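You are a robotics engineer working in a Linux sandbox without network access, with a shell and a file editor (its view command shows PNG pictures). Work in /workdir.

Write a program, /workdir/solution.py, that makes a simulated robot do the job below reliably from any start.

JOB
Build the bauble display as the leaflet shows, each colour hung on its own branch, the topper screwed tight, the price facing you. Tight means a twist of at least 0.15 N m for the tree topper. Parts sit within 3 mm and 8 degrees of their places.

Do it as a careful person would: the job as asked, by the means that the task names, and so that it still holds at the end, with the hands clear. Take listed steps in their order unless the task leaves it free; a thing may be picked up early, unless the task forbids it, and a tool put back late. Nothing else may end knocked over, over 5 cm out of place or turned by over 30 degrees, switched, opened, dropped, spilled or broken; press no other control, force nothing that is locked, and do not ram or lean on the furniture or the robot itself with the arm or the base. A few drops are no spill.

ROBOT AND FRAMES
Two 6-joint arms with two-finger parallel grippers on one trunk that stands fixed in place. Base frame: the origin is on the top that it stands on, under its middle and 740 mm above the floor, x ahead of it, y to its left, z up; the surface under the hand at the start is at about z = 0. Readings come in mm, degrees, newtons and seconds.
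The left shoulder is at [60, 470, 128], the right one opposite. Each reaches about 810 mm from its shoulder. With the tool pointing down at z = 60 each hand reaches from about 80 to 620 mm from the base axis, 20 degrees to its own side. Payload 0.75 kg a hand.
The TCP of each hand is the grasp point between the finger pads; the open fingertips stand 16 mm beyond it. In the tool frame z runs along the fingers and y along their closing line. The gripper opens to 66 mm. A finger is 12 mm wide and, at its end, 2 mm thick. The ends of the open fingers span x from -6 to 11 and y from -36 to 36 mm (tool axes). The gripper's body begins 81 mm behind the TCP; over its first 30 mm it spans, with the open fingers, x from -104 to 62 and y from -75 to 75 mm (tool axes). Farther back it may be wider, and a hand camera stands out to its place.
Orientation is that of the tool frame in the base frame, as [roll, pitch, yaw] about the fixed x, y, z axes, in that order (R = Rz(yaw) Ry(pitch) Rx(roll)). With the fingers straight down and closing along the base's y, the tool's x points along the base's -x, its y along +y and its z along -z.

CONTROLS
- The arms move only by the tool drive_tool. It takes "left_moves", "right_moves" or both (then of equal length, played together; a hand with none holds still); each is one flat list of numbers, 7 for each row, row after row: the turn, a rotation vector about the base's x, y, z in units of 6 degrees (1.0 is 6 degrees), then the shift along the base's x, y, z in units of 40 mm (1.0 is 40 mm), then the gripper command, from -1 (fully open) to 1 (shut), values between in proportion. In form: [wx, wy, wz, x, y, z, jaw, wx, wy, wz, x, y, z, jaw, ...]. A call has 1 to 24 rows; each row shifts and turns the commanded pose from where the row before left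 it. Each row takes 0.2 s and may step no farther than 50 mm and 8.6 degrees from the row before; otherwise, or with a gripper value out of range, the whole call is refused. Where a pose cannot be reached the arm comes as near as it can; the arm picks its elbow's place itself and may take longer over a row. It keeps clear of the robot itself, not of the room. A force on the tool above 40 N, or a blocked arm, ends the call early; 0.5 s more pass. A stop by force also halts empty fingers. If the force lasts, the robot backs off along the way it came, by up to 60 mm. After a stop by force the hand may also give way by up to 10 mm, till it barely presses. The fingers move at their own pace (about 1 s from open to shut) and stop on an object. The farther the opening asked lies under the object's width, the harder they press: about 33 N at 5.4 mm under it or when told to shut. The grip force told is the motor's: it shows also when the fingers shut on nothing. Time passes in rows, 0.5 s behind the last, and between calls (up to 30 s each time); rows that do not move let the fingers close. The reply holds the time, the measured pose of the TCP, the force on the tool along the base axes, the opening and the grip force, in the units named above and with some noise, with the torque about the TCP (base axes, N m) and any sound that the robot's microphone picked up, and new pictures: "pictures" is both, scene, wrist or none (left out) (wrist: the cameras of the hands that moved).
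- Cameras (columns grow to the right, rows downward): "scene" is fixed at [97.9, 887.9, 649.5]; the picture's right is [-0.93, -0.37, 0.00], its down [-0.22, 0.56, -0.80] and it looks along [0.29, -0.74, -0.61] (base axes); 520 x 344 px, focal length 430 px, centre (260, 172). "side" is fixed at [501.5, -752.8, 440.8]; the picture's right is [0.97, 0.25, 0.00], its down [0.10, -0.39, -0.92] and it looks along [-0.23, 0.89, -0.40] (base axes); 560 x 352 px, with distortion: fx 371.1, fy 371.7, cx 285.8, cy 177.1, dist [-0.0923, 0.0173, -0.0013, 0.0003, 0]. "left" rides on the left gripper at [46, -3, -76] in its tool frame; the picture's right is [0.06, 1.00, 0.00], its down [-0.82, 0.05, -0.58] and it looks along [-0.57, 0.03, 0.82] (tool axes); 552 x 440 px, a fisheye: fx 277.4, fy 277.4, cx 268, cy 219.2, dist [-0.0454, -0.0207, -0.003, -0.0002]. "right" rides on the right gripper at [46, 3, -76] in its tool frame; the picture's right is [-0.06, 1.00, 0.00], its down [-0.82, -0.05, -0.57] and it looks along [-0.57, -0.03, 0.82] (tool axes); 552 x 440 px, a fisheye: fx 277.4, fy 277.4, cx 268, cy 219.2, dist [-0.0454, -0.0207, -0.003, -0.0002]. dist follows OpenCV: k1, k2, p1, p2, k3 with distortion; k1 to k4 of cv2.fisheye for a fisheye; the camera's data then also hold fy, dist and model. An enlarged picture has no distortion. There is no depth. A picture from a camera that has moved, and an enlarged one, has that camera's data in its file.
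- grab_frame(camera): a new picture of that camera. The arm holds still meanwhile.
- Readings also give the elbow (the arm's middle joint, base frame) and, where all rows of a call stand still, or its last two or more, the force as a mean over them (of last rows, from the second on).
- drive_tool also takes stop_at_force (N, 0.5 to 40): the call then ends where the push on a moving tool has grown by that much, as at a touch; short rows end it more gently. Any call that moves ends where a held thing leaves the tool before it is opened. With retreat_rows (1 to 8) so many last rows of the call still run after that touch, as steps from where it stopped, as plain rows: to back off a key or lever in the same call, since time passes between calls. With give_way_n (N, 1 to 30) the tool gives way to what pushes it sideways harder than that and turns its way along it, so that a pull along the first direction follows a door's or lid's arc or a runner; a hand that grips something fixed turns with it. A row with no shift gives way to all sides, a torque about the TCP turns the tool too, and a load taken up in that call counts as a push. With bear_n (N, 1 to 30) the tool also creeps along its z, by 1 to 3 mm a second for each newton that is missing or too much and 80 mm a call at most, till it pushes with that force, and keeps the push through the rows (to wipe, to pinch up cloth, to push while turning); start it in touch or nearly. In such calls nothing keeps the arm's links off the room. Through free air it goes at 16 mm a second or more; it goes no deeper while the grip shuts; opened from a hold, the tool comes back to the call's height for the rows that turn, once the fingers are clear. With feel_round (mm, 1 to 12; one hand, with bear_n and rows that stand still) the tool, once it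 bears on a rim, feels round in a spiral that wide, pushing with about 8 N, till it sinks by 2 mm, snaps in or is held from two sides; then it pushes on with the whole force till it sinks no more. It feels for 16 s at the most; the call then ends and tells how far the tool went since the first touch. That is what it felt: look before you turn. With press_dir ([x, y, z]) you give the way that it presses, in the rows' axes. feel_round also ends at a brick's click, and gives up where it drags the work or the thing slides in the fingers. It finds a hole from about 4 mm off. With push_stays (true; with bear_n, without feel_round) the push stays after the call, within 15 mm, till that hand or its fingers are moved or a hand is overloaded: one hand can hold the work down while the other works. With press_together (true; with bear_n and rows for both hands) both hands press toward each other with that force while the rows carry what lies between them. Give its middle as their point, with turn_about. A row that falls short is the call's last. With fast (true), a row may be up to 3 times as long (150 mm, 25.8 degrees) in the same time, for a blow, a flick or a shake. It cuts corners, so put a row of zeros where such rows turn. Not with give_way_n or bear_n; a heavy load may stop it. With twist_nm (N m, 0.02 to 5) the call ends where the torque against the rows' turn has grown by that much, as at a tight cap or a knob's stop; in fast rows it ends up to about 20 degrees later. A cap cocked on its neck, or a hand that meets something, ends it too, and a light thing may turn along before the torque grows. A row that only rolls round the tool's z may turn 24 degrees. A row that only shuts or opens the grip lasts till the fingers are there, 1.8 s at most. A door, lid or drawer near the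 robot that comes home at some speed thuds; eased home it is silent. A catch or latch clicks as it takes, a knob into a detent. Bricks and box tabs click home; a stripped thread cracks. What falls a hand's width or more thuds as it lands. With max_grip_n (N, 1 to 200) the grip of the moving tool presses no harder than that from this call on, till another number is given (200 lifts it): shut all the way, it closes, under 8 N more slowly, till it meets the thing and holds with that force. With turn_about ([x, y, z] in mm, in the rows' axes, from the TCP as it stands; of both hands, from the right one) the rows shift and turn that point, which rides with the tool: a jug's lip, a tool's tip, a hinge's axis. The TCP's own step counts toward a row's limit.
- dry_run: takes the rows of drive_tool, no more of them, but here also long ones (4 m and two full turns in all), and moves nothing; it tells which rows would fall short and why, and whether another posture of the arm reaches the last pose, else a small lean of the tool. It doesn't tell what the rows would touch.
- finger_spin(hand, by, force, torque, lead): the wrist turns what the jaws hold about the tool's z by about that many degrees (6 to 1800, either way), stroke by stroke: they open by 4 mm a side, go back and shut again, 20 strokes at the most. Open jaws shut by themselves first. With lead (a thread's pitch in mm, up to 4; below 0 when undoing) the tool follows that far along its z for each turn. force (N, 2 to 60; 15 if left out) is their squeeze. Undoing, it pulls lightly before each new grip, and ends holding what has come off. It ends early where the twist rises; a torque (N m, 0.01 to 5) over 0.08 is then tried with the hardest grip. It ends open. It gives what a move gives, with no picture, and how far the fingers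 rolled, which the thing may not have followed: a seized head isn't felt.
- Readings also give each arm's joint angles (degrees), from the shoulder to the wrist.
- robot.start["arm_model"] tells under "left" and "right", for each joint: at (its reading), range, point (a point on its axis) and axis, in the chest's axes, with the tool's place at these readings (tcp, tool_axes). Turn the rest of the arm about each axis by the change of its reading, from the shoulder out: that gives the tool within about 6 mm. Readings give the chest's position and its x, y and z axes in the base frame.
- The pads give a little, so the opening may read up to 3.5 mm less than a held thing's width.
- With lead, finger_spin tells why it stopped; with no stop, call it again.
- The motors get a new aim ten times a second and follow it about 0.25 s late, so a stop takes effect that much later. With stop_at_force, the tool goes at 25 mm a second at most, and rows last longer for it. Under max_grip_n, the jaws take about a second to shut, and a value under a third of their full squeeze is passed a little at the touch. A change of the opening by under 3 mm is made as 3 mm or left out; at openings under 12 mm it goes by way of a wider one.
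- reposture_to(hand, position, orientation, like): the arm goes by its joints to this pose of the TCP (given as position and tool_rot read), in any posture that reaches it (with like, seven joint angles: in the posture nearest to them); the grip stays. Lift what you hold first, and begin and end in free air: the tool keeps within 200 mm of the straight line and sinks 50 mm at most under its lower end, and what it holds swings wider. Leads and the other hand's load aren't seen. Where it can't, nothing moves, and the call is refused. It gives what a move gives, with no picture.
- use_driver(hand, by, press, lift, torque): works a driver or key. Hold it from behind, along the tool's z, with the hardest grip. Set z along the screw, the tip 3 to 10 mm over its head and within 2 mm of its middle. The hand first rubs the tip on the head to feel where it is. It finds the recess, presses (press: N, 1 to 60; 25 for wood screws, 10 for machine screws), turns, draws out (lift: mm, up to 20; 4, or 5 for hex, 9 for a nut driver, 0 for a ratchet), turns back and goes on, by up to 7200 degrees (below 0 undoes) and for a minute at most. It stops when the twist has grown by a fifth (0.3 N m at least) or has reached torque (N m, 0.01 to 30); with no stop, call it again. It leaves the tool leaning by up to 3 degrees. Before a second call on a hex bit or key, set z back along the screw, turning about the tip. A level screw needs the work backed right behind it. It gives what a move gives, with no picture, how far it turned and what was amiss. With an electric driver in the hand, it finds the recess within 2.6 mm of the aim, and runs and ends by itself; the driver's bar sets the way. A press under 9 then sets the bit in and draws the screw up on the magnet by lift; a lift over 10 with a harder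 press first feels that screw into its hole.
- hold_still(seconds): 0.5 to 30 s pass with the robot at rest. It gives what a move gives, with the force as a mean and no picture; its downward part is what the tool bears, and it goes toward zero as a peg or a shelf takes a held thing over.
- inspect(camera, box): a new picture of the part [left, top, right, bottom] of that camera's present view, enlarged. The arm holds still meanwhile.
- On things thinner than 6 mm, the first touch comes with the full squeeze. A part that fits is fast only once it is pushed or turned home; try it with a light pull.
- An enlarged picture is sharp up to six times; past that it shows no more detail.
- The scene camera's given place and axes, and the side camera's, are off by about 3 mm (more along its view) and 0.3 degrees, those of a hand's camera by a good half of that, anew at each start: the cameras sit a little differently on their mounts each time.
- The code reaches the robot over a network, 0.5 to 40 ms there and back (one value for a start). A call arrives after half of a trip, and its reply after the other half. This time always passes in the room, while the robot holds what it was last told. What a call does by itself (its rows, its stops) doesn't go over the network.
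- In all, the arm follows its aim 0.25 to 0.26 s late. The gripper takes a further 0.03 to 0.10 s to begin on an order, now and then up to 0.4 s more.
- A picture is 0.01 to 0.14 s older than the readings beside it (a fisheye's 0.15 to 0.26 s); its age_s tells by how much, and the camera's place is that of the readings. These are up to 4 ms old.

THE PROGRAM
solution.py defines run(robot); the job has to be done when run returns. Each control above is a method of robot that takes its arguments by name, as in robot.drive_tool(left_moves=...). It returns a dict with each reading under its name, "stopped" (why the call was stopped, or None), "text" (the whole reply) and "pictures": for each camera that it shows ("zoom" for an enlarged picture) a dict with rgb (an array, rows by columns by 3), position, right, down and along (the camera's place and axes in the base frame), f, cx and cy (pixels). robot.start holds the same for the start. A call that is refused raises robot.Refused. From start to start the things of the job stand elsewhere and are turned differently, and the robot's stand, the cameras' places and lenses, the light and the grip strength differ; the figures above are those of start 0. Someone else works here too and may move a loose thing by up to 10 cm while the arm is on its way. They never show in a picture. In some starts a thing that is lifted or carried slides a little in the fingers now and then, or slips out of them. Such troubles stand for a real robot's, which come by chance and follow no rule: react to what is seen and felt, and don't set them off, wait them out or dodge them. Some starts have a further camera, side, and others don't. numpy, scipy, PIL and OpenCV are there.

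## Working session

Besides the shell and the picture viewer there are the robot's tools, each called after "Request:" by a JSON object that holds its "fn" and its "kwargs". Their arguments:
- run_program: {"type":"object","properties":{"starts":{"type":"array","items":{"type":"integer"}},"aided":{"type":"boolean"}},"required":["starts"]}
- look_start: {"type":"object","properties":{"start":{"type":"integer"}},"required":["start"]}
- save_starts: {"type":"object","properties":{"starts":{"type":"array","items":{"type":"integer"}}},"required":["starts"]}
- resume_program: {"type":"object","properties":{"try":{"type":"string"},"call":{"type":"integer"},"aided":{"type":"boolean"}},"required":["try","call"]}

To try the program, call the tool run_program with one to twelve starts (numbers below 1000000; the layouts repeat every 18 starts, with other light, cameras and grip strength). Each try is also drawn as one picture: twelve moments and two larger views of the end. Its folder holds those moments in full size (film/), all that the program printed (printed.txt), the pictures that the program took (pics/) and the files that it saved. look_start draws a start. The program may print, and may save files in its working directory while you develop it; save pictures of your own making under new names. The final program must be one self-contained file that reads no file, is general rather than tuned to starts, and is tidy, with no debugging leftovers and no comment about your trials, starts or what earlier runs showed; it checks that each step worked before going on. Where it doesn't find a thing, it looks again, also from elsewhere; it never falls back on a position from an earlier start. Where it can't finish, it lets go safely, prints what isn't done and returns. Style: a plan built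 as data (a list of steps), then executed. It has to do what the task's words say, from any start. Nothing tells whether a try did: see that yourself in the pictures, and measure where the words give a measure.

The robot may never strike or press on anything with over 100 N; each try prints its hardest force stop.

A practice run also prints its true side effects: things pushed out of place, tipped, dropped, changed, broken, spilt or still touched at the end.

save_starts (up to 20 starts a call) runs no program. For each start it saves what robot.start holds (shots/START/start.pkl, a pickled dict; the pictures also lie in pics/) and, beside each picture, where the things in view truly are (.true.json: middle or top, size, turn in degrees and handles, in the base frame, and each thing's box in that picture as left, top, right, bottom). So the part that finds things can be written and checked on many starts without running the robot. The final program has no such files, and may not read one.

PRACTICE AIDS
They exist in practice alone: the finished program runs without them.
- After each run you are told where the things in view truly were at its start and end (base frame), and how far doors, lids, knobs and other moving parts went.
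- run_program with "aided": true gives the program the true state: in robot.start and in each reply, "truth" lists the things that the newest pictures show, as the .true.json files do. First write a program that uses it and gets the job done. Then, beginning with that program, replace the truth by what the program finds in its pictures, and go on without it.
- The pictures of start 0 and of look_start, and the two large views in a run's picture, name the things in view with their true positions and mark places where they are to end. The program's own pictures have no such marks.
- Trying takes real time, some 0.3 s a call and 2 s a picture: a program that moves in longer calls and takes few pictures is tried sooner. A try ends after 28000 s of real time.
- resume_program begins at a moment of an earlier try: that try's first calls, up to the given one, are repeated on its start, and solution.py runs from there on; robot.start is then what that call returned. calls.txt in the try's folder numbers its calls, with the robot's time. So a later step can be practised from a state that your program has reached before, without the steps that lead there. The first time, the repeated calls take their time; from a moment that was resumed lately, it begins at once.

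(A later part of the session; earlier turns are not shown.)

```bash
cd /workdir && cat src/e_arm.py src/g_hands.py
```

```text
# ---------------------------------------------------------------- the room

class Trouble(Exception):
    """Something did not go as it should."""


class BadGrip(Trouble):
    """The hand has to put down what it holds, and take it anew."""

    def __init__(self, arm):
        super().__init__("the %s does not sit well in the %s hand" % (arm.held.name, arm.side))


class Lost(Trouble):
    """A thing has been looked for everywhere in vain."""


class Room:
    """What an arm has to keep clear of: a floor, large bodies with flat faces, and a cloud."""

    def __init__(self, floor, slabs, clouds):
        self.floor, self.slabs = floor, slabs
        self.cloud = np.vstack(clouds + [body.cloud_at(place) for body, place in slabs])

    def gaps(self, body, place):
        """The distances of a body from the floor and from all else."""
        own = body.cloud_at(place)
        return (own[:, 2] - own[:, 3]).min() - self.floor, min(body.gap(place, self.cloud), *(slab.gap(at, own) for slab, at in self.slabs))


PEDESTAL = Rod((0, 0, 0), (0, 0, 120), 72).cloud(20)


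def limbs(side, q):
    points = chain(side, q)[1]
    return [Rod(points[1], points[2], 50), Rod(points[2], points[3], 38)]


def gaps(side, q, room, width, load=None):
    """The room to spare round each piece of an arm in a posture; load is a body with its pose in the hand."""
    tool, links = forward(side, q), limbs(side, q)
    own = np.vstack([PEDESTAL + [*SHOULDER[side][:2], 0, 0], links[0].cloud(20)])
    found = [*room.gaps(fingers(round(width)), tool), *np.subtract(room.gaps(PALM, tool), 5), PALM.gap(tool, own)]
    found += [(link.distance(room.cloud[:, :3]) - room.cloud[:, 3]).min() - 15 for link in links]
    if load:
        found += [*room.gaps(load[0], tool @ load[1]), load[0].gap(tool @ load[1], own)]
    return np.array(found)


def sweep(side, a, b):
    """About how far the hand's farthest point goes between two postures."""
    d = difference(forward(side, b), forward(side, a))
    return max(np.linalg.norm(d[:3]) + 2.6 * np.linalg.norm(d[3:]), 3 * np.abs(b - a).max())


class Route:
    """Finds postures that lead from a start to a goal. The room to spare has to grow with the distance from them, up to a margin."""

    def __init__(self, side, start, goal, room_at, margin, growth):
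        self.side, self.start, self.goal, self.room_at, self.margin, self.growth = side, start, goal, room_at, margin, growth
        self.ends, self.dice = [(end, room_at(end) - 1.5) for end in (start, goal)], np.random.default_rng(0)

    def clear(self, q):
        needed = [np.minimum(spare + 0.3 * far, max(spare.min(), 2) + self.growth * far)
                  for end, spare in self.ends for far in [sweep(self.side, end, q)]]
        return np.all(self.room_at(q) >= np.minimum(self.margin, np.minimum(*needed)))

    def free(self, *way):
        steps = np.vstack([np.linspace(a, b, 2 + int(sweep(self.side, a, b) / 14))[1:] for a, b in zip(way, way[1:])])
        return all(map(self.clear, steps[np.argsort(np.arange(len(steps)) * 0.618 % 1)]))

    def stray(self, near, size, drift):
        """A posture at random round another one, or None."""
        q = joints_for(self.side, nudged(forward(self.side, near), size * self.dice.normal([*drift, 0, 0, 0], [40, 40, 40, 8, 8, 8])), near)
        return q if to_limits(q) > 4 and q[2] > JOINT_LOW[2] + 10 else None

    def branch(self, tree, q):
        for way in sorted(tree, key=lambda way: np.abs(way[-1] - q) @ [6, 6, 6, 3, 3, 2])[:2]:
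            if self.free(way[-1], q):
                tree.append(way + [q])
                return tree[-1]

    def find(self, rise):
        """A way, found by growing a tree from each end, toward the shoulder and upward, or None."""
        if self.free(self.start, self.goal):
            return [self.start, self.goal]
        trees = [[self.start]], [[self.goal]]
        for k in range(700):
            near = self.start + (self.goal - self.start) * self.dice.choice([0, 1, self.dice.random()])
            drift = 25 * unit(SHOULDER[self.side] - forward(self.side, near)[:3, 3]) + [0, 0, rise]
            q = self.stray(near, 0.3 + self.dice.random() * min(3, k / 25), drift)
            ways = [self.branch(tree, q) for tree in trees] if q is not None and self.room_at(q).min() > self.margin / 2 else [None]
            if all(ways):
                return self.pruned(ways[0] + ways[1][-2::-1])

    def cost(self, *way):
        """Grows with a way's length, and with the height from which a load would fall."""
        return sum(sweep(self.side, a, b) * max(130, forward(self.side, q)[2, 3]) ** 2 for a, b in zip(way, way[1:]) for q in (a, b))

    def pruned(self, way):
        for i in range(len(way) - 2, 0, -1):
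            if self.cost(way[i - 1], way[i + 1]) < 1.15 * self.cost(*way[i - 1:i + 2]) and self.free(way[i - 1], way[i + 1]):
                del way[i]
        return way

    def lowered(self, way):
        """A shorter and lower way, found by trying small changes."""
        way = [q for a, b in zip(way, way[1:]) for q in (a, (a + b) / 2)] + way[-1:]
        for size, i in product(np.linspace(1, 0.3, 50), range(1, len(way) - 1)):
            q = self.stray(way[i] + self.dice.random() * 0.25 * (way[i - 1] + way[i + 1] - 2 * way[i]), size, (0, 0, 0))
            if q is not None and self.cost(way[i - 1], q, way[i + 1]) < 0.98 * self.cost(*way[i - 1:i + 2]) and self.free(way[i - 1], q, way[i + 1]):
                way[i] = q
        return self.pruned(way)


# ---------------------------------------------------------------- an arm with its camera

class Arm:
    """Poses here are true ones: the joints' readings are corrected by calibrated offsets."""

    def __init__(self, cell, side):
        self.cell, self.side = cell, side
        self.offsets, self.opening, self.trace = np.zeros(6), WIDEST, []
        self.held, self.grip, self.pinch = None, None, 0.0
        self.read = read_joints(side, cell.reply)
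        self.trail = Trail(side)
        self.aim = self.trail.aim(self.read)
        start = cell.reply["pictures"][side]
        self.tint = table_tint(start["rgb"])
        self.lens = Picture(start, self.tint)
        self.mount = self.told_mount = inverse(forward(side, self.read)) @ self.lens.camera

    @property
    def q(self):
        return self.read + self.offsets

    @property
    def tool(self):
        return forward(self.side, self.q)

    @property
    def width(self):
        return self.cell.reply[self.side + "_grip_width"]

    @property
    def load(self):
        return self.held and (self.held.body, self.held.in_hand)

    def cloud(self):
        return np.vstack([PALM.cloud_at(self.tool), fingers(round(self.width)).cloud_at(self.tool)] +
                         [limb.cloud(20) for limb in limbs(self.side, self.q)])

    def posture(self, tool, near=None):
        q = joints_for(self.side, tool, near)
        return q if to_limits(q) > 0 else None

    def spare(self, tools, room, width, load=None):
        """The least room round the arm, and in its joints, in some poses of its tool."""
        least = np.inf
        for q in map(self.posture, tools):
            if q is None or least < -20:
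                return -99.0
            least = min(least, gaps(self.side, q, room, width, load).min(), 4 * to_limits(q) - 4)
        return least

    def drive(self, aims, rest=0, **options):
        """Plays commanded poses as rows. Tells whether they ran to their end."""
        jaw = 1 - 2 * float(np.clip(self.opening, 0, WIDEST)) / WIDEST
        aims = list(aims) + [aims[-1] if aims else self.aim] * rest
        for first in range(0, len(aims), 24):
            part = [self.aim] + aims[first:first + 24]
            steps = [difference(b, a) for a, b in zip(part, part[1:])]
            rows = [float(x) for d in steps for x in (*d[3:] / 6, *d[:3] / 40, jaw)]
            reply = self.cell.call("drive_tool", **{self.side + "_moves": rows}, **options)
            short = any("out of reach" in key for key in reply)
            self.aim = self.trail.aim(self.read) if short else forward(self.side, self.read) if reply["stopped"] else part[-1]
            if self.held and self.width < self.pinch / 2:
                raise Trouble("the %s has slipped out of the %s hand" % (self.held.name, self.side))
            if short or reply["stopped"]:
                note("STOP", short, reply["stopped"])
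                self.trail.age(0, 1000)
                return False
        return True

    def follow(self, postures, stride=30.0, rest=0, free=True, **options):
        """Goes through postures, commanding ahead of each joint by its friction and its sag.

        In free air, the miss at the end tells where the command really lies.
        """
        aims, start, here, step = [], self.q, self.q, np.zeros(6)
        for q in postures:
            step = q - here
            self.trail.push = np.where(np.abs(step) > 0.04, np.sign(step), self.trail.push)
            for between in np.linspace(here, q, 1 + int(np.ceil(sweep(self.side, here, q) / stride + 1e-6)))[1:]:
                aim, last = self.trail.aim(between - self.offsets), (aims or [self.aim])[-1]
                d = difference(aim, last)
                count = int(max(np.linalg.norm(d[:3]) / 48, np.linalg.norm(d[3:]) / 8.4)) + 1
                aims += [nudged(last, d * (k + 1) / count) for k in range(count)]
            here = q
        arrived = self.drive(aims, rest, **options)
        moved = np.abs(self.q - start)
        self.trail.age(moved.max(), 1)
        if arrived and free:
            self.trail.learn(self.read, self.aim, np.abs(step) > np.where(moved > 0.12, 0.04, 0.25))
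        return arrived

    def straight(self, start, end, near):
        """Postures along a straight line of the tool, or None where it leaves the arm's reach."""
        d, postures = difference(end, start), []
        for t in np.linspace(0, 1, 2 + int(np.linalg.norm(d * [1, 1, 1, 2, 2, 2]) / 20))[1:]:
            near = self.posture(nudged(start, d * t), near)
            if near is None:
                return None
            postures.append(near)
        return postures

    def move(self, tool, stride=12.0, **options):
        postures = self.straight(self.tool, tool, self.q)
        if postures is None:
            raise Trouble("a place is out of the %s hand's reach" % self.side)
        self.trace.append(self.tool)
        return self.follow(postures, stride, **options)

    def retrace(self):
        """Backs out of close quarters by the way that the hand came in."""
        for tool in self.trace[::-1]:
            self.move(tool, 8, free=False)
        self.trace = []

    def settle(self, tool, point=PAD, within=np.inf):
        """Creeps up to a pose in free air, so that no joint has to turn back, and mends a small miss at a point of the hand."""
        way = difference(self.tool, tool)
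        left = np.linalg.norm(way[:3])
        for short in [d for d in (7, 3) if left > d + 3]:
            self.move(nudged(tool, way * short / left), 6)
        for _ in range(4):
            self.move(tool, 6)
            miss = carry(tool, point) - carry(self.tool, point)
            if not within < np.linalg.norm(miss) < 8:
                break
        return miss

    def travel(self, tool, room):
        """Goes to a pose by a way that keeps clear of everything."""
        goal = self.posture(tool)
        if goal is None:
            raise Trouble("a place is out of the %s hand's reach" % self.side)
        width = max(self.width, self.opening)
        for margin, growth in ((20, 0.12), (14, 0.05), (8, 0.02)):
            route = Route(self.side, self.q, goal, lambda q: gaps(self.side, q, room, width, self.load), margin, growth)
            way = self.held and route.find(8) or route.find(35)
            if way:
                break
        else:
            raise Trouble("there is no free way for the %s hand" % self.side)
        if margin < 20: note("TIGHT WAY", margin)
        self.trace = []
        if self.held and len(way) > 2:
            way = route.lowered(way)
        for q in way[1:]:
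            ease = q + (self.q - q) * min(1, 15 / (sweep(self.side, self.q, q) + 1e-6))
            if not self.follow([ease, (ease + q) / 2, q], 40):
                raise Trouble("the %s hand was stopped on its way" % self.side)

    def open_to(self, width):
        self.opening = width
        self.drive([], 1)

    def close(self, force=200):
        self.opening = 0.0
        self.drive([], 1, max_grip_n=force)
        self.drive([], 2)
        self.pinch = self.width

    def pinches(self):
        """Whether the opening suits the grip; the pads give a little."""
        return -5.5 < self.width - self.grip.span < 2.5 and self.width >= self.pinch / 2

    def release(self, place, opening=None):
        """Opens the hand on what it holds, which is then at some place, or lost."""
        self.held.place, self.held.in_hand, self.held = place, None, None
        self.open_to(opening or self.grip.opening)

    def view(self, point, distance, azimuth, tilt, above=0.1):
        """The tool's pose from which its camera has a point ahead, a little clear of the fingers."""
        R = pointing(azimuth, tilt)
        camera = pose(R=R) @ self.mount
        return pose(point - camera[:3, 3] - distance * unit(camera[:3, 2] - above * camera[:3, 1]), R)

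    def zoom(self, points, margin=15):
        """An enlarged picture that takes in some points of the room, once the arm has come to rest."""
        self.cell.call("hold_still", seconds=0.7)
        uv = self.lens.project(carry(inverse(self.tool @ self.mount), points))
        low = np.clip(uv.min(0) - margin, 0, self.lens.size - 60)
        high = np.clip(uv.max(0) + margin, low + 60, self.lens.size)
        data = self.cell.call("inspect", camera=self.side, box=[int(x) for x in (*low, *high)])["pictures"]["zoom"]
        self.read = joints_for(self.side, camera_pose(data) @ inverse(self.told_mount), self.read)
        return Picture(data, self.tint, self.tool @ self.mount, [(fingers(round(self.width + 1)).shapes, inverse(self.mount), 1.0)])

    def calibrate_mount(self):
        """Finds where the camera sits from where it sees the open fingertips."""
        tips = fingertips(self.width)
        picture = self.zoom(carry(self.tool, np.vstack([tip.corners for tip in tips])))
        fit = Fit(lambda x: [(picture, [(tips, inverse(shifted(self.told_mount, x)))], [])], [2.5] * 3, slide=30)
        if fit.support[0] > 0.2:
            self.mount = shifted(self.told_mount, fit.x)


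# ---------------------------------------------------------------- taking and putting down

def strain(arm, tool):
    """Grows as a pose gets awkward: a wrist that is twisted, folded or nearly straight, an elbow that is nearly straight."""
    q = arm.posture(tool)
    if q is None:
        return 99.0
    return abs(q[3]) / 30 + 3 * ramp(abs(q[5]), 90, 165) + 3 * ramp(q[4], 90, 120) + 6 * ramp(abs(q[4]), 25, 5) + 8 * ramp(q[2], 50, 25)


def backed(tool, distance):
    return tool @ pose((0, 0, -distance))


def standoff(thing, tool):
    """The pose from which the fingers go straight in, with their tips just higher than the thing."""
    cloud = thing.body.cloud_at(thing.place)
    rise = (cloud[:, 2] + cloud[:, 3]).max() + 12 - carry(tool, PAD)[2]
    return backed(tool, float(np.clip(rise / max(0.3, -tool[2, 2]), 38, 85)))


def choose_grip(cell, arm, thing, grips, onward=None):
    """The best grip to take a thing where it is: with room, a clear view, and unlike those tried before.

    onward(thing, grip) tells the room for what follows.
    """
    room, rated = cell.room(arm, [thing], -12), []
    points = thing.body.cloud[np.linalg.norm(thing.body.cloud[:, :3], axis=1) < 60, :3]
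    for flip, grip in product(thing.kind.flips, grips):
        place = thing.place @ flip
        tool = place @ grip.tool
        lowest = carry(tool, np.vstack([PALM.cloud[:, :3], fingers(round(grip.opening)).cloud[:, :3]]))[:, 2].min()
        gap = arm.spare([tool, standoff(thing, tool), shifted(tool, [0, 0, 40])], room, grip.opening) if lowest > 0 else 0
        if gap > 1 and onward:
            gap = min(gap, onward(thing, grip))
        if gap > 1:
            camera = backed(tool, 25) @ arm.mount
            view = in_sight(camera[:3, 3], carry(place, points), [(*part, 1.0) for part in cell.cover(camera, thing, place)]).mean()
            stale = sum(ramp(np.linalg.norm(difference(tool, tried)[3:]), 45, 0) for tried in thing.tried)
            rated.append((min(gap, 12) + 12 * view - 5 * stale - strain(arm, tool) / 2 - 0.002 * len(rated), grip, place))
    if not rated:
        return None
    _, grip, thing.place = max(rated, key=lambda entry: entry[0])
    return grip


def take(cell, arm, thing, grip):
    """One attempt to take a thing. Tells whether the hand has it; if not, its place is known anew."""
    known, arm.grip, arm.opening = thing.place, grip, grip.opening
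    start = standoff(thing, known @ grip.tool)
    arm.travel(start, cell.room(arm))
    thing.tried.append(start)
    for doubt, moved, back, within in ((10, 12, 14, 3), (4, 20, 0, 1.8)):
        if not cell.see(arm, thing, doubt):
            break
        if np.linalg.norm(difference(thing.place, known) * [1, 1, 1, 2, 2, 0.5]) > moved:
            thing.tried.pop()
            arm.retrace()
            return False
        if np.linalg.norm(arm.settle(backed(thing.place @ grip.tool, back), within=within)) > within + 4:
            note("BLOCKED", difference(arm.tool, backed(thing.place @ grip.tool, back)))
            break
    else:
        if lift(cell, arm, thing):
            return True
    arm.move(start)
    cell.find_again(thing, arm, known[:3, 3])
    return False


def lift(cell, arm, thing):
    """Shuts the hand on a thing and lifts it. Tells whether it came along; if not, the hand is open again."""
    place, tool = thing.place, thing.place @ arm.grip.tool
    arm.close()
    note("take", thing.name, carry(tool, PAD) - carry(arm.tool, PAD), arm.width)
    if not arm.pinches():
        arm.open_to(arm.grip.opening)
        return False
    if np.linalg.norm(difference(place, thing.home) * [1, 1, 1, 5, 5, 1]) < 20:
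        thing.home = place
    arm.held, arm.trace, thing.in_hand, thing.place = thing, [], inverse(arm.tool) @ place, None
    arm.move(shifted(tool, [0, 0, 40]), 10)
    if not (cell.see_in_hand(arm) or arm.width > 0.3):
        arm.move(tool, 10)
        arm.release(place)
    arm.trace = []
    return arm.held is thing


def check_grip(cell, arm, picture=None):
    if not (arm.pinches() and cell.see_in_hand(arm, picture)):
        raise BadGrip(arm)


def pick(cell, arm, thing, grips, onward=None):
    """Takes a thing by the best of some grips. Tells False where none of them will do."""
    for _ in range(6):
        grip = choose_grip(cell, arm, thing, grips, onward)
        if grip is None:
            return False
        if take(cell, arm, thing, grip):
            return True
    raise Trouble("the %s hand does not get hold of the %s" % (arm.side, thing.name))


def let_go(arm, place, back=45, opening=None):
    """Opens the hand on a thing that has come to some place, and draws it back along the fingers."""
    arm.release(place, opening)
    arm.trace = []
    arm.move(backed(arm.tool, back), 10)
    arm.trace = []


def handy_place(cell, arm):
    """A pose on the bare table at which an arm can stand what it holds, and the left hand can take it well."""
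    thing, kind, left = arm.held, arm.held.kind, cell.left
    room, later = cell.room(arm, [left], -50), cell.room(left, [cell.right], -50)

    def ease(hand, tool, room):
        return min(20, hand.spare([tool, backed(tool, 45), shifted(tool, [0, 0, 40])], room, kind.grips[0].opening)) - 2 * strain(hand, tool)

    rated = []
    for x, y, rest in product(range(170, 460, 30), range(-200, 330, 30), spun(20, kind.standing[0])):
        place = shifted(rest, [x, y, 0])
        cost = strain(arm, place @ inverse(thing.in_hand)) + np.hypot(x - 230, y - 60) / 150
        gap = min(room.gaps(thing.body, place)) if cost < 8 else 0
        if gap > 10:
            tools = sorted((place @ grip.tool for grip in kind.grips[::1 + len(kind.grips) // 12]), key=lambda tool: strain(left, tool))[:4]
            rated.append((cost + strain(left, tools[0]) - gap / 6, place, tools))
    best = (0, None)
    for _, place, tools in sorted(rated, key=lambda entry: entry[0])[:150]:
        rating = min(ease(arm, place @ inverse(thing.in_hand), room), max(ease(left, tool, later) for tool in tools))
        best = (rating, place) if rating > best[0] + 2 else best
    if best[1] is None:
        raise Trouble("there is no room to put down the " + thing.name)
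    return best[1]


def from_above(place):
    """The grips on a ball at some place in which the fingers point downward and close about level."""
    return [grip for grip in Bauble.loose_grips if place[2] @ grip.tool[:, 2] < -0.62 and abs(place[2] @ grip.tool[:, 1]) < 0.25]


def clear_of_hook(grip):
    wire = np.c_[WIRE, np.where(WIRE[:, 2] < HOOK[0, 2], 7, 1)]
    return min(fingers(width).gap(grip.tool, wire) for width in (grip.span, grip.opening)) > 3


def nesting(cell, thing):
    """For a bauble that the left hand holds by its ball, a function of its pose in the hand.

    It tells how near to upright the hand can leave it in its seat in the tray, in degrees, and in which pose.
    """
    arm, home, room = cell.left, thing.home, cell.room(cell.left, [thing])
    tools = np.array([tool for grip in from_above(home) for tool in [home @ grip.tool]
                      if arm.spare([tool, backed(tool, 45), shifted(tool, [0, 0, 40])], room, grip.opening) > 3])

    def best(in_hand):
        places = tools.reshape(-1, 4, 4) @ in_hand
        costs = [np.linalg.norm(difference(place, home)[3:] * [1, 1, 0.3]) for place in places]
        return next(((costs[k], places[k]) for k in np.argsort(costs) if min(room.gaps(thing.body, places[k])) > 3), (np.inf, home))

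    return best


def put_down(cell, arm):
    """Stands what a hand holds on the table, or back in the tray that it came from."""
    thing, arm.held.goal = arm.held, None
    if arm.grip in Bauble.loose_grips:
        place = pose(thing.home[:3, 3], nesting(cell, thing)(thing.in_hand)[1][:3, :3])
    else:
        place = thing.home if isinstance(thing.kind, (Bauble, Tag)) else handy_place(cell, arm)
    note("dry", arm.side[0], thing.name, place[:2, 3].round(), round(heading(place[:, 0])), round(lean(place)))
    arm.travel(shifted(place, [0, 0, 35]) @ inverse(thing.in_hand), cell.room(arm))
    cell.see_in_hand(arm)
    arm.settle(shifted(place, [0, 0, 5]) @ inverse(thing.in_hand), within=2)
    arm.move(shifted(place, [0, 0, -1.5]) @ inverse(thing.in_hand), 3, free=False)
    let_go(arm, place)
    if isinstance(thing.kind, Bauble):
        cell.find_again(thing, arm, place[:3, 3])


def stand_up(cell, thing):
    """Takes a bauble by its ball and sets it in the tray, as upright as one grip allows. Tells whether it could."""
    best = nesting(cell, thing)
    costs = {grip: best(inverse(grip.tool))[0] for grip in from_above(thing.place) if clear_of_hook(grip)}
    for worst in (8, 16, 30, 45, 60, 80, 100):
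        if pick(cell, cell.left, thing, [grip for grip in costs if costs[grip] < worst]):
            put_down(cell, cell.left)
            return True
    return False


def relay(cell, thing):
    """Has either hand stand a thing where the left one can take it well. Tells whether one could."""
    if isinstance(thing.kind, Bauble):
        return stand_up(cell, thing)
    for arm, other in ((cell.right, cell.left), (cell.left, cell.right))[::1 if thing.place[1, 3] < 50 else -1]:
        cell.park(other)
        if pick(cell, arm, thing, thing.kind.loose_grips):
            put_down(cell, arm)
            cell.park(cell.right)
            thing.tried = []
            return True
    return False


def fetch(cell, name, onward=None):
    """Gets a loose thing of some name into the left hand, unless it has one, and tells which."""
    left = cell.left
    for _ in range(6):
        if left.held or any(pick(cell, left, thing, thing.kind.grips, onward) for thing in cell.loose(name)):
            return left.held
        if not any(relay(cell, thing) for thing in cell.loose(name)):
            break
    raise Trouble("there is no room to take the " + name)
```

```bash
cd /workdir && cat src/i_tag.py src/j_topper.py src/k_bauble.py src/y_plan.py src/z_run.py; cat mk.sh exp_common.py full.py res.py
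```

```text
# ---------------------------------------------------------------- the price tag

def beside_slot(base, seat, end):
    """The tag's poses from which the hand that holds it by one end sees the slot, on either side."""
    return [base @ shifted(seat, [14 * end, aside, TAB + 14]) for aside in (-15, 10)]


def sight_slot(cell, seat, end):
    """The base's pose as the left hand finds it by the slot."""
    tools = [lambda thing, place=place: place @ inverse(thing.in_hand) for place in beside_slot(cell.base, seat, end)]
    pictures = sight(cell, tools, carry(cell.base, rectangle(45, 20, BASE_TOP, centre=SLOT[:2])))
    base, fit = best_fit(pictures, SLAB.shapes, cell.base, [4, 4, 2, 0.4, 0.4, 1], [(POST.shapes, cell.base)], 50, 0.8)
    note("post", pictures, fit, base @ seat, cell.base @ seat)
    if np.mean(fit.support) < 0.45:
        raise Trouble("the slot is not where it was")
    return base


def feel_into_slot(arm, seat, end, inward, across):
    """Works the held tag's tab into the slot, corner first: that corner finds the slot's side, then its end.

    Tells whether the tab went home.
    """
    corner = np.array([15.0 * end, -2, 0])

    def tool(along, across, height, dip, tip):
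        return seat @ pose(corner + [-along * end, across, TAB + height], rot_x(tip) @ rot_y(dip * end)) @ pose(-corner) @ inverse(arm.held.in_hand)

    def press(*numbers):
        arm.move(tool(*numbers), 1.5, free=False)
        now = inverse(seat) @ arm.tool @ arm.held.in_hand
        note("  tab", np.array(numbers, float), (carry(now, corner) - corner - (0, 0, TAB)) * (-end, 1, 1), turn_vector(now[:3, :3]))
        return (carry(now, corner) - corner - (0, 0, TAB)) * (-end, 1, 1)

    arm.move(tool(inward, across, 12, 7, 7), 8)
    arm.settle(tool(inward, across, 3, 7, 7), within=2)
    _, y, z = press(inward, across, -4, 7, 7)
    _, y, z = press(inward, -2.5, z - 4, 7, 7)
    _, y, z = press(inward, y, z - 6, 7, 3)
    x, y, z = press(-2.5, y, z - 3, 7, 1)
    x, y, z = press(x - 1, y, z - 6, 6, 0)
    for dip in (2, -2, 2):
        x, y, z = press(x - dip / 4, y, max(z - 6, -TAB - 3), dip, 0)
        x, y, z = press(x, y, max(z - 7, -TAB - 4), 0, 0)
        if not 2 - TAB < z < -0.5:
            break
    return z < 3 - TAB


def slot_in(cell, name, seat):
    """Stands the price tag in its slot."""
    arm = cell.left

    def onward(thing, grip):
        end = np.sign(grip.tool[0, 3])
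        tools = [cell.base @ seat @ pose((0, 0, z), rot_x(tip) @ rot_y(tip * end)) @ grip.tool for z, tip in ((3, 0), (3, 7), (20, 7))]
        tools += [place @ grip.tool for place in beside_slot(cell.base, seat, end)]
        gap = arm.spare(tools + [backed(tools[0], 45)], cell.room(arm, [thing]), grip.opening)
        return min(gap, 12) / (1 + strain(arm, tools[0]) / 8)

    thing = fetch(cell, name, onward)
    end, thing.goal = np.sign(arm.grip.tool[0, 3]), seat
    for inward, across in ((4, 1.2), (4, 2.5), (6, 0)):
        base = sight_slot(cell, seat, end)
        if feel_into_slot(arm, base @ seat, end, inward, across):
            break
        arm.move(shifted(arm.tool, [0, 0, 18]), 4, free=False)
    else:
        raise Trouble("the price tag does not go into its slot")
    let_go(arm, base @ seat)
    miss = cell.miss_of(thing, seat)
    note("tag", miss)
    if miss is None or abs(miss[2]) > 2.5 or np.linalg.norm(miss[3:]) > 5:
        raise Trouble("the price tag does not stand well in its slot")
    cell.seat(thing)


# ---------------------------------------------------------------- the topper

STROKE, NOTCH, TIGHT = 90, 15, 0.32


def topper_gap(cell, thing):
    """Finds the tree anew by its top branch, and tells how high the topper stands over that."""
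    arm, branch = cell.left, cell.fitted("shortest branch")
    picture = cell.close_up(arm, thing, thing.place, [branch.body.cloud_at(branch.place)[:, :3]])
    hub = cell.match(picture, branch, branch.place, [5, 5, 2, 0.5, 0.5, 8], 15, range(-20, 21, 4))
    if hub is None:
        raise Trouble("the tree is not where it was")
    cell.move_base(hub @ inverse(branch.seat))
    found = cell.match(picture, thing, hub @ pose((0, 0, branch.kind.half + 2.5)), [0.7, 0.7, 4, 1, 1, 0.1], 6, least=0.38)
    if found is None:
        raise Trouble("the topper is not on the stud")
    gap = carry(inverse(hub), found[:3, 3])[2] - branch.kind.half
    thing.place = cell.base @ pose((0, 0, POST_TOP + gap))
    return gap


def set_on_stud(cell, name, seat):
    """Stands the topper on the start of the stud's thread."""
    thing, _, base = onto_stud(cell, name, seat, 9)
    let_go(cell.left, base @ seat, 25)
    gap = topper_gap(cell, thing)
    note("gap", gap)
    if gap > 8:
        raise Trouble("the topper is not down on the stud")
    cell.seat(thing)


def notches(cell, thing, start, press):
    """Turns the left hand clockwise, a notch at a time, and tells the turn and the twist that is read after each."""
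    for yaw in start - np.arange(NOTCH, STROKE + 1, NOTCH):
        swing(cell.left, shifted(thing.place, [0, 0, -press]), yaw + NOTCH, yaw, 8, free=not press, rest=1)
        yield yaw, cell.reply["left_ft_torque"][2]


def stroke(cell, thing, start, friction):
    """Grips the topper and turns it, bearing down to steady the base. Tells the turn at the end and the twist there."""
    arm, twists = cell.left, []
    arm.close()
    for (yaw, reading), idle in zip(notches(cell, thing, start, 4.0), friction):
        twists.append(reading - idle)
        if twists[-1] > TIGHT or sum(twist > TIGHT / 2 for twist in twists) > 2:
            break
    note("stroke", np.array(twists) * 10, difference(arm.tool, thing.place @ upright(0, 0, 0, yaw) @ arm.grip.tool), arm.width)
    return yaw, twists[-1]


def tighten(cell, name, seat):
    """Screws the topper down, stroke by stroke, till it is tight. A stroke with open fingers tells the joints' own friction."""
    arm, thing = cell.left, cell.fitted(name)
    arm.grip = thing.kind.grips[0]
    arm.opening, thing.place = arm.grip.opening, cell.base @ pose(thing.seat[:3, 3])
    start = choose_yaw(cell, thing, seat, inverse(arm.grip.tool), (0, -STROKE / 2, -STROKE))
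    if start is None:
        raise Trouble("the left hand cannot reach round the topper")
    arm.travel(backed(thing.place @ upright(0, 0, 0, start) @ arm.grip.tool, 30), cell.room(arm))
    topper_gap(cell, thing)
    arm.settle(thing.place @ upright(0, 0, 0, start) @ arm.grip.tool)
    friction = [reading for _, reading in notches(cell, thing, start, 0.0)]
    yaw, enough = start - STROKE, TIGHT
    for _ in range(45):
        swing(arm, thing.place, yaw, start, 20)
        yaw, twist = stroke(cell, thing, start, friction)
        if twist > TIGHT and thing.place[2, 3] > POST_TOP + 2.5:
            swing(arm, thing.place, yaw, start, 10, free=False)
            yaw = start
        arm.drive([arm.trail.aim(arm.read)])
        arm.open_to(arm.grip.opening)
        before, gap = cell.base, topper_gap(cell, thing)
        turned = difference(cell.base, before)[5]
        note("gap", gap, difference(cell.base, before))
        start, yaw = start - turned, yaw - turned
        if twist > enough and gap < 1.8:
            break
        if turned < -5:
            enough = max(0.2, enough - 0.06)
    else:
        raise Trouble("the topper does not get tight")
    arm.move(backed(arm.tool, 60), 10)
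    arm.trace, thing.seat = [], seat
    cell.follow_base()


# ---------------------------------------------------------------- the baubles

# Places of the rod in the plane of the hook (toward its opening, up): clear of it, in its mouth, in it, and bearing it.
CLEAR, MOUTH, INSIDE, BORNE = (16, 37), (2, 42.5), (0, 48.3), (0, 54.4)
RELEASE, RETREAT = 9.0, 18.0


def by_rod(branch, x, facing, rod):
    """The pose of a bauble at x along a branch, its hook turned to some facing, that has the rod at some place in the hook's plane."""
    return branch.place @ upright(x, 0, 0, facing) @ pose((-rod[0] / abs(np.sin(np.radians(facing))), 0, -rod[1]))


def rod_in_hook(branch, x, place):
    """Where the rod crosses the plane of a bauble's hook: how far from x along the branch, and where in that plane."""
    rod = inverse(place) @ branch.place
    along = -rod[1, 3] / rod[1, 0]
    return along - x, carry(rod, (along, 0, 0))[[0, 2]]


def hanging_way(branch, x, facing, in_hand):
    """The tool's poses that bring a bauble behind the rod from the branch's free end, and those that lead out again."""
    line = np.linspace(np.sign(x) * (branch.kind.end + 20), x, 5)
    return ([by_rod(branch, at, facing, CLEAR) @ inverse(in_hand) for at in line],
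            [backed(by_rod(branch, at, facing, INSIDE) @ inverse(in_hand), RETREAT) for at in line[::-1]])


def choose_facing(cell, thing, branch, x, in_hand):
    """The best facing of the hook, after its rating, which is over 1 where the hand has room."""
    arm, rated = cell.left, []
    room, bare = cell.room(arm, [thing]), cell.room(arm, [thing, branch])
    for side, askew in product((90, -90), (0, 4, -4)):
        inward, outward = hanging_way(branch, x, side + askew, in_hand)
        gap = min(arm.spare(inward, room, 2, (thing.body, in_hand)), arm.spare([backed(outward[0], -RETREAT)] + outward, bare, RELEASE))
        rated.append((1 + min(gap + 1, 5) * 2 / (1 + abs(askew) / 4 + strain(arm, inward[0]) / 8) if gap > -20 else -1, side + askew))
    return max(rated)


def sight_branch(cell, thing, branch, x, doubt):
    """Renews the poses of a branch and of the held bauble, and tells where the rod crosses the hook."""
    arm = cell.left
    picture = cell.close_up(arm, thing, arm.tool @ thing.in_hand, [carry(branch.place, [(x - 25, 0, 0), (x + 25, 0, 0)])])
    check_grip(cell, arm, picture)
    found = cell.match(picture, branch, branch.place, [doubt / 2, doubt / 2, 1.5, 0.3, 1, doubt / 4], doubt)
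    if found is None:
        raise Trouble("the %s is not where it was" % branch.name)
    branch.place = found
    note("rod", *rod_in_hook(branch, x, arm.tool @ thing.in_hand))
    return rod_in_hook(branch, x, arm.tool @ thing.in_hand)


def sight_hung(cell, thing, branch, x, facing, doubt):
    """How far a bauble hangs from x along its branch, and how far it is turned from square to it; None where it isn't seen there."""
    picture = cell.close_up(cell.left, thing, by_rod(branch, x, facing, BORNE), [carry(branch.place, [(x - 25, 0, 0), (x + 25, 0, 0)])])
    found = cell.match(picture, branch, branch.place, [doubt / 2, doubt / 2, 1.5, 0.3, 1, doubt / 4], doubt)
    if found is None:
        return None
    branch.place = found
    thing.place = by_rod(branch, x, facing, BORNE)
    found = cell.match(picture, thing, thing.place, play(thing.place, branch.place @ pose((x, 0, ROD)), [4, 0.6, 0.6, 6, 3, 8]), 7)
    if found is not None:
        note("hung", rod_in_hook(branch, x, found)[0], turn_vector(thing.place[:3, :3].T @ found[:3, :3]), facing)
        return rod_in_hook(branch, x, found)[0], wrap(heading((inverse(branch.place) @ found)[:, 0]) - 90, 180)


def centre_hook(cell, thing, branch, x, facing):
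    """Sees that a bauble hangs square and midway between its beads; if not, shuts the very tips of the fingers on the top of its hook."""
    arm, facing = cell.left, 90 * np.sign(facing)
    for allowed in (2, 2, 2.4, 2.8):
        seen = sight_hung(cell, thing, branch, x, facing, 3) or sight_hung(cell, thing, branch, x, facing, 8)
        if seen is None:
            raise Trouble("the %s does not hang on the %s" % (thing.name, branch.name))
        astray, askew = seen
        if abs(astray) < allowed and abs(askew) < 3 * allowed:
            return
        note("CENTRE", astray, askew)
        tool = by_rod(branch, x, facing, BORNE) @ arm.grip.tool
        arm.open_to(np.clip(2 * abs(astray) + 6, RELEASE, 16))
        arm.settle(backed(tool, 4), within=1.2)
        arm.close(8)
        arm.open_to(RELEASE)
        arm.move(backed(tool, RETREAT + 4), 10)
    raise Trouble("the %s does not hang midway between its beads" % thing.name)


def hang(cell, name, where):
    """Hangs a bauble on a branch, midway between the beads at x."""
    arm, branch, x = cell.left, cell.fitted(where[0]), where[1]
    thing = fetch(cell, name, lambda thing, grip: lean(thing.place) < 20 and choose_facing(cell, thing, branch, x, inverse(grip.tool))[0])
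    rating, facing = choose_facing(cell, thing, branch, x, thing.in_hand)
    note("dry", thing.name[:2], round(rating), facing)
    if rating < 0:
        raise BadGrip(arm)
    thing.goal = inverse(cell.base) @ by_rod(branch, x, facing, BORNE)
    arm.travel(hanging_way(branch, x, facing, thing.in_hand)[0][0], cell.room(arm))
    sight_branch(cell, thing, branch, x, 8)
    for tool in hanging_way(branch, x, facing, thing.in_hand)[0][1::3]:
        arm.move(tool)
    sight_branch(cell, thing, branch, x, 3)
    arm.settle(by_rod(branch, x, facing, MOUTH) @ inverse(thing.in_hand))
    for allowed in np.linspace(0.7, 1.7, 6):
        miss = arm.settle(by_rod(branch, x, facing, INSIDE) @ inverse(thing.in_hand))
        note("hook", miss @ branch.place[:3, :3])
        astray, rod = sight_branch(cell, thing, branch, x, 2)
        if abs(astray) < allowed and np.abs(rod - INSIDE).max() < 1.3 + allowed:
            break
    else:
        raise Trouble("the %s's hook does not get over the rod" % name)
    way_out = hanging_way(branch, x, facing, thing.in_hand)[1][-1]
    let_go(arm, by_rod(branch, x, facing, BORNE), RETREAT, RELEASE)
    arm.trace = [way_out]
    centre_hook(cell, thing, branch, x, facing)
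    arm.move(way_out)
    arm.trace = []
    cell.seat(thing)


def review(cell, name, where):
    """Goes and sees that a bauble still hangs in its place, and sets it right if not."""
    arm, branch, x = cell.left, cell.fitted(where[0]), where[1]
    hook = carry(branch.place, (x, 0, 0))
    thing = next((thing for thing in cell.things if thing.name == name and thing.seat is not None
                  and np.linalg.norm(carry(thing.place, ARC) - hook) < 25), None)
    if thing is None:
        return hang(cell, name, where)
    facing = 90 * np.sign(heading((inverse(branch.place) @ thing.place)[:, 0]))
    for turned in (15, -15, 35, -35):
        if cell.go_and_see(arm, hook - (0, 0, 20), (170, 200, 240), [heading(-thing.place[:, 0]) + turned], (20, 10, 30), 20, 0.2):
            seen = sight_hung(cell, thing, branch, x, facing, 8)
            if seen:
                break
    else:
        thing.seat, thing.goal = None, thing.seat
        raise Trouble("the %s is not seen on the %s" % (name, branch.name))
    note("REVIEW", name, x, *seen)
    if abs(seen[0]) > 2.3 or abs(seen[1]) > 7:
        arm.grip, arm.opening = thing.kind.grips[0], RELEASE
        arm.travel(backed(by_rod(branch, x, facing, BORNE) @ arm.grip.tool, RETREAT + 4), cell.room(arm))
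        centre_hook(cell, thing, branch, x, facing)


# ---------------------------------------------------------------- the plan

Step = namedtuple("Step", "words action part where")

PLAN = [
    Step("stand the price tag in the base, facing the robot", slot_in, "price tag", upright(0, -48, 22)),
    Step("slide on the long sleeve", slide_on, "long sleeve", upright(0, 0, 67.5)),
    Step("slide on the longest branch", slide_on, "longest branch", upright(0, 0, 112)),
    Step("square the base to the robot, if need be", square_up, "longest branch", 26),
    Step("slide on the first short sleeve", slide_on, "short sleeve", upright(0, 0, 137)),
    Step("slide on the long branch, crosswise", slide_on, "long branch", upright(0, 0, 162, 90)),
    Step("slide on the second short sleeve", slide_on, "short sleeve", upright(0, 0, 187)),
    Step("slide on the short branch", slide_on, "short branch", upright(0, 0, 212)),
    Step("slide on the third short sleeve", slide_on, "short sleeve", upright(0, 0, 237)),
    Step("slide on the shortest branch, crosswise", slide_on, "shortest branch", upright(0, 0, 262, 90)),
    Step("set the topper on the stud", set_on_stud, "topper", upright(0, 0, POST_TOP + 4.5)),
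    Step("screw the topper tight", tighten, "topper", upright(0, 0, POST_TOP)),
] + [
    Step(words % (colour, branch, x), action, colour + " bauble", (branch, side * x))
    for words, action in [("hang a %s bauble on the %s, %d mm from the post", hang),
                          ("see that a %s bauble still hangs on the %s, %d mm from the post", review)]
    for colour, branch, x in [("red", "longest branch", 65), ("red", "longest branch", 122), ("gold", "long branch", 98),
                              ("blue", "short branch", 74), ("pink", "shortest branch", 50)]
    for side in (1, -1)
]


def withdraw(cell):
    """Gets the hands out of close quarters. Tells where each thing that has left a hand did so."""
    spots = {}
    for arm in (cell.left, cell.right):
        if arm.held and arm.width < arm.pinch / 2:
            spots[arm.held] = arm.tool[:3, 3]
            arm.release(None)
        elif arm.grip and not arm.held:
            arm.open_to(max(arm.opening, arm.grip.opening))
        arm.retrace()
    return spots


def recover(cell, troubles):
    """Brings the hands, and what is known of the things, back in order. Tells whether a part has got to its seat after all."""
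    spots, seated = withdraw(cell), False
    if cell.right.held:
        put_down(cell, cell.right)
    cell.park(cell.right)
    cell.follow_base()
    if cell.left.held and (isinstance(troubles[-1], BadGrip) or len(troubles) > 1 or cell.left.grip not in cell.left.held.kind.grips):
        put_down(cell, cell.left)
    for thing in cell.things:
        if thing.in_hand is None and (thing.lost or thing.goal is not None):
            miss = None if thing.goal is None else cell.miss_of(thing, thing.goal)
            note("MISS", miss)
            if miss is not None and np.linalg.norm(miss[:2]) < 6 and abs(miss[2]) < 3 and np.linalg.norm(miss[3:5]) < 7:
                cell.seat(thing)
                seated = True
            else:
                cell.find_again(thing, cell.left, spots.get(thing, cell.base[:3, 3]))
    return seated


def carry_out(cell, step):
    """Does a step; where it goes wrong, puts things in order and tries again."""
    troubles = []
    while len(troubles) < 6 and sum(isinstance(error, Lost) for error in troubles) < 2:
        try:
            if not (troubles and recover(cell, troubles)):
                step.action(cell, step.part, step.where)
            return
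        except (Trouble, cell.robot.Refused) as error:
            troubles.append(error)
            print("%s: %s" % (step.words, error))
            note("TROUBLE", str(error))
    raise Trouble("it has gone wrong too often")


def stand_clear(cell):
    """Puts down what is still held, and parks the hands."""
    for chore in [withdraw] + [lambda cell, arm=arm: arm.held and put_down(cell, arm) for arm in (cell.right, cell.left)] + \
                 [lambda cell, arm=arm: cell.park(arm) for arm in (cell.right, cell.left)]:
        try:
            chore(cell)
        except (Trouble, cell.robot.Refused) as error:
            print("While standing clear:", error)


def build(cell, steps):
    try:
        if cell.base is None:
            cell.prepare()
            mark(cell, "ready")
        while steps:
            carry_out(cell, steps[0])
            steps.pop(0)
            mark(cell, "s%d" % (len(PLAN) - len(steps)))
    except (Trouble, cell.robot.Refused) as error:
        print("Stopped:", error)
    stand_clear(cell)
    for step in steps:
        print("Not done:", step.words)


def run(robot):
    build(Cell(robot), list(PLAN))
#!/bin/bash
# mk.sh [experiment.py]
if [ -n "$1" ]; then cat src/_head.py src/[a-y]_*.py exp_common.py $1 > solution.py; else cat src/_head.py src/[a-z]_*.py > solution.py; fi
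python -c "import ast;ast.parse(open('solution.py').read())"

import pickle,sys,time,traceback
LOG=[]
class Rec:
    def __init__(s,robot): s.r=robot; s.start=robot.start; s.Refused=robot.Refused; LOG.append(('start',{},robot.start))
    def __getattr__(s,n):
        def f(**k):
            r=getattr(s.r,n)(**k); LOG.append((n,k,{a:b for a,b in r.items() if a not in('pictures','truth')}))
            return r
        return f
np.set_printoptions(precision=1,suppress=True,linewidth=200)
MATCHES=[]; PICS=[]; FITS=[]; STATES={}; LAST=[None]; BASECALL=[0]
_pi=Picture.__init__
def _rec(self,data,tint,camera=None,cover=()):
    _pi(self,data,tint,camera,cover); self.index=len(PICS); PICS.append((dict(data,rgb=cv2.imencode('.jpg',data['rgb'],[1,94,cv2.IMWRITE_JPEG_SAMPLING_FACTOR,cv2.IMWRITE_JPEG_SAMPLING_FACTOR_444])[1]),tint,self.camera,[(p,m) for s,p,m in cover],LAST[0]))
Picture.__init__=_rec
_call=Cell.call
def _c(self,control,**k):
    r=_call(self,control,**k); LAST[0]=(control,k.get('camera'),self.reply['left_grip_width'],self.reply['right_grip_width'],len(LOG)-1); return r
Cell.call=_c
NOTES=open('notes.txt','w')
def ncall(): return BASECALL[0]+len(LOG)-1
def note(*a):
    out=[]
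    if a[0]=='match': MATCHES.append((a[2].index,a[1],a[4],a[5],a[6],a[7]))
    if a[0]=='match': a=(a[0],a[1],[a[2]],a[3],difference(a[4],a[5]))
    if a[0]=='post': a=(a[0],a[1],a[2],difference(a[3],a[4]))
    for x in a:
        if isinstance(x,list) and x and isinstance(x[0],Picture): out.append('pic'+','.join(str(p.index) for p in x))
        elif isinstance(x,Fit):
            out.append('sup '+','.join('%.2f/%d'%sc for sc in zip(x.support,x.counts))); i=0
            for o,pl in zip(getattr(x,'outlines',[]),x.places(x.x)):
                if len(o.uv): FITS.append((o.picture.index,o.pixels(pl),x.found[i:i+len(o.uv)])); i+=len(o.uv)
        elif isinstance(x,float): out.append('%.1f'%x)
        elif isinstance(x,(list,np.ndarray)): out.append('['+' '.join('%.1f'%v for v in np.ravel(x))+']')
        else: out.append(str(x))
    print(ncall(),*out,file=NOTES,flush=True)
def state(c):
    return dict(leaflet=c.leaflet,base=c.base,things=[(t.place,t.in_hand,t.seat) for t in c.things],more=[(t.home,t.goal) for t in c.things],n=ncall(),n0=BASECALL[0],
        arms={a.side:dict(offsets=a.offsets,opening=a.opening,pinch=a.pinch,grip=a.grip and dict(tool=a.grip.tool,span=a.grip.span,opening=a.grip.opening),aim=a.aim,trail=(a.trail.push.copy(),a.trail.state.copy(),a.trail.doubt.copy()),tint=a.tint,mount=a.mount,told_mount=a.told_mount,held=a.held and c.things.index(a.held)) for a in (c.left,c.right)})
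def mark(c,name): STATES[name]=state(c); note('== mark',name)
def restore(robot,run,name):
    import glob
    S,first=pickle.load(open(glob.glob('/workdir/runs/%s/states.pkl'%run)[0],'rb')); S=S[name]
    now=robot.start; robot.start=first; c=Cell(robot); c.reply=now; BASECALL[0]=S['n']
    c.base=S['base']; c.leaflet=S.get('leaflet',pose())
    for t,x in zip(c.things,S.get('more',[])): t.home,t.goal=x
    for t,x in zip(c.things,S['things']): t.place,t.in_hand,t.seat=x
    for a in (c.left,c.right):
        d=dict(S['arms'][a.side]); tr=d.pop('trail'); a.trail.push,a.trail.state,a.trail.doubt=tr if tr[1].shape==(18,) else (tr[0],np.r_[tr[1].T.ravel(),np.zeros(6)],a.trail.doubt); g=d.pop('grip',None); a.grip=g and type('G',(),g)(); a.__dict__.update(d); a.held=None if a.held is None else c.things[a.held]; a.read=read_joints(a.side,now)
    return c
def save(robot,extra=None):
    pickle.dump(LOG,open('log.pkl','wb')); pickle.dump((PICS,dict(extra or {},fits=FITS,matches=MATCHES)),open('pics.pkl','wb')); pickle.dump((STATES,robot.start),open('states.pkl','wb'))
def named(c,name): return [t for t in c.things if t.name==name and t.seat is None]
_ND=[0]
_print=print
def print(*a,**k):
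    if a and str(a[0])=='Not done:':
        _ND[0]+=1
        if _ND[0]>1: return
    _print(*a,**k)
def run(robot):
    robot=Rec(robot)
    try: build(Cell(robot),list(PLAN))
    except Exception: print(traceback.format_exc()[-700:])
    finally: save(robot)
RES=('032_start16','s3')
def run(robot):
    robot=Rec(robot)
    try:
        c=restore(robot,*RES); n=0 if RES[1]=='ready' else int(RES[1][1:])
        if n==0: c.leaflet = pose((max(0, c.loose("price tag")[0].place[0, 3] + 40 - LEAFLET.low[0]), 0, 0))
        build(c,list(PLAN[n:]))
    except Exception: print(traceback.format_exc()[-700:])
    finally: save(robot)
```

```bash
cd /workdir && ls shots | tr '\n' ' '; echo; ls runs | tail -30 | tr '\n' ' '; cat dry.py | head -120; cat off.py; df -h . | tail -1
```

```text
0 1 10 11 12 13 14 15 16 17 2 3 4 5 6 7 8 9 
034_start551 034_start674 035_start218 036_start1018 036_start103 036_start1128 036_start1238 036_start1347 036_start218 036_start327 036_start551 036_start674 036_start720 036_start833 036_start906 037_start720 038_start720 039_start720 040_start1801 040_start1912 040_start2023 040_start2133 040_start2248 040_start2357 040_start2454 040_start2564 040_start2676 040_start2786 040_start2895 040_start3009 # dry.py [layouts]: kinematic run of solution.py with perfect perception
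import time,json,sys,pickle,traceback,os
from mock import Mock
LAY=pickle.load(open('layouts.pkl','rb'))
def go(k):
    G={}; exec(compile(open('solution.py').read(),'solution.py','exec'),G); np=G['np']; G['save']=lambda *x:0
    class F: support=[1,1]; counts=[99,99]; information=np.eye(6); x=0
    base,places=LAY[k]; m=Mock(k,G); C=G['Cell']; A=G['Arm']; out=[]; cells=[]
    C.base_in=lambda s,p,y:base if s.base is None else None; G['fit_body']=lambda p,sh,pl,*a,**o:(pl,F); A.calibrate_mount=lambda s:F; A.zoom=lambda s,*a,**k:type('P',(),dict(cover=[],camera=s.tool@s.mount,f=500))()
    C.calibrate=lambda *a:0
    if not os.environ.get('FULL'): C.survey=lambda *a:[]
    def rec(pics,things,**k):
        for t,p in zip(things,places):
            if t.place is None and t.in_hand is None: t.place=p
    G['recognise']=rec; G['note']=lambda *a:out.append(a) if a[0]=='dry' else 0; G['mark']=lambda *a:0
    G['topper_gap']=lambda c,t:(setattr(t,'place',c.base@G['pose']((0,0,269))),0)[1]
    cl=A.close
    def close(s,*f):
        cl(s,*f); tip=G['carry'](s.tool,G['PAD']); ts=[t for t in s.cell.things if t.place is not None]
        m.span[s.side]=max(0,s.grip.span-1); s.drive([],1); s.pinch=s.width
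    A.close=close
    G['print']=lambda *a,**k:out.append(a); G['traceback']=type('T',(),dict(format_exc=lambda:traceback.format_exc()[-int(os.environ.get('TB',70)):],print_exc=staticmethod(lambda file=None:out.append((traceback.format_exc()[-int(os.environ.get('TB',70)):],))))); t=time.time()
    try: G['run'](m)
    except Exception: out.append((traceback.format_exc()[-600:],))
    return f"{k} calls {m.calls} rows {m.rows} {time.time()-t:.0f}s "+' | '.join(' '.join(str(x) for x in a if str(x)!='dry') for a in out if not str(a[0]).startswith('lon('))
if __name__=='__main__':
    from multiprocessing import Pool
    for r in Pool(2).imap(go,list(map(int,sys.argv[1:])) or range(18)): print(r,flush=True)
# offline cell from a mark: c=cell(run,mark)
from dev import *
exec(compile(open('/workdir/solution.py').read().replace("NOTES=open('notes.txt','w')","NOTES=open(os.environ.get('NOTES','/dev/null'),'w')"),'solution.py','exec'))
np.set_printoptions(precision=1,suppress=True,linewidth=200)
def cell(run,name):
    S,_=pickle.load(open(glob.glob('/workdir/runs/%s/states.pkl'%run)[0],'rb')); L=log(run); n=S[name]['n']-S[name].get('n0',0)
    while 'left_position' not in L[n][2]: n-=1
    class R: start=L[n][2]
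    return restore(R,run,name)
TREE=[('price tag',upright(0,-48,22)),('long sleeve',upright(0,0,67.5)),('longest branch',upright(0,0,112)),('short sleeve',upright(0,0,137)),('long branch',upright(0,0,162,90)),('short sleeve',upright(0,0,187)),('short branch',upright(0,0,212)),('short sleeve',upright(0,0,237)),('shortest branch',upright(0,0,262,90)),('topper',upright(0,0,269))]
def staged(k,n):
    LAY=pickle.load(open('/workdir/layouts.pkl','rb'))
    class R: start=pickle.load(open(f'/workdir/shots/{k}/start.pkl','rb'))
    c=Cell(R); c.base=LAY[k][0]
    for t,p in zip(c.things,LAY[k][1]): t.place=p
    for a in (c.left,c.right): a.read=a.posture(PARKED[a.side])
    for name,seat in TREE[:n]:
        t=named(c,name)[0]; t.seat=seat; t.place=c.base@seat
    return c
def why(c,arm,tool,width,without=(),load=None):
    q=arm.posture(tool)
    if q is None: return 'unreachable'
    out={}
    for nm,cl in [(t.name+str(i),t.body.cloud_at(t.place)) for i,t in enumerate(c.things) if t.place is not None and t not in without]+[('post',POST.cloud_at(c.base)),('slab',SLAB.cloud_at(c.base)),('leaflet',LEAFLET.cloud),('trunk',TRUNK.cloud)]:
        out[nm+'/f']=fingers(round(width)).gap(tool,cl); out[nm+'/p']=PALM.gap(tool,cl)-5
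        out[nm+'/l']=min((l.distance(cl[:,:3])-cl[:,3]).min()-15 for l in limbs(arm.side,q))
        if load: out[nm+'/load']=load[0].gap(tool@load[1],cl)
    return [(k,round(v,1)) for k,v in sorted(out.items(),key=lambda kv:kv[1])[:2]]
/dev/vda        252G  5.9G   76G   8% /
```

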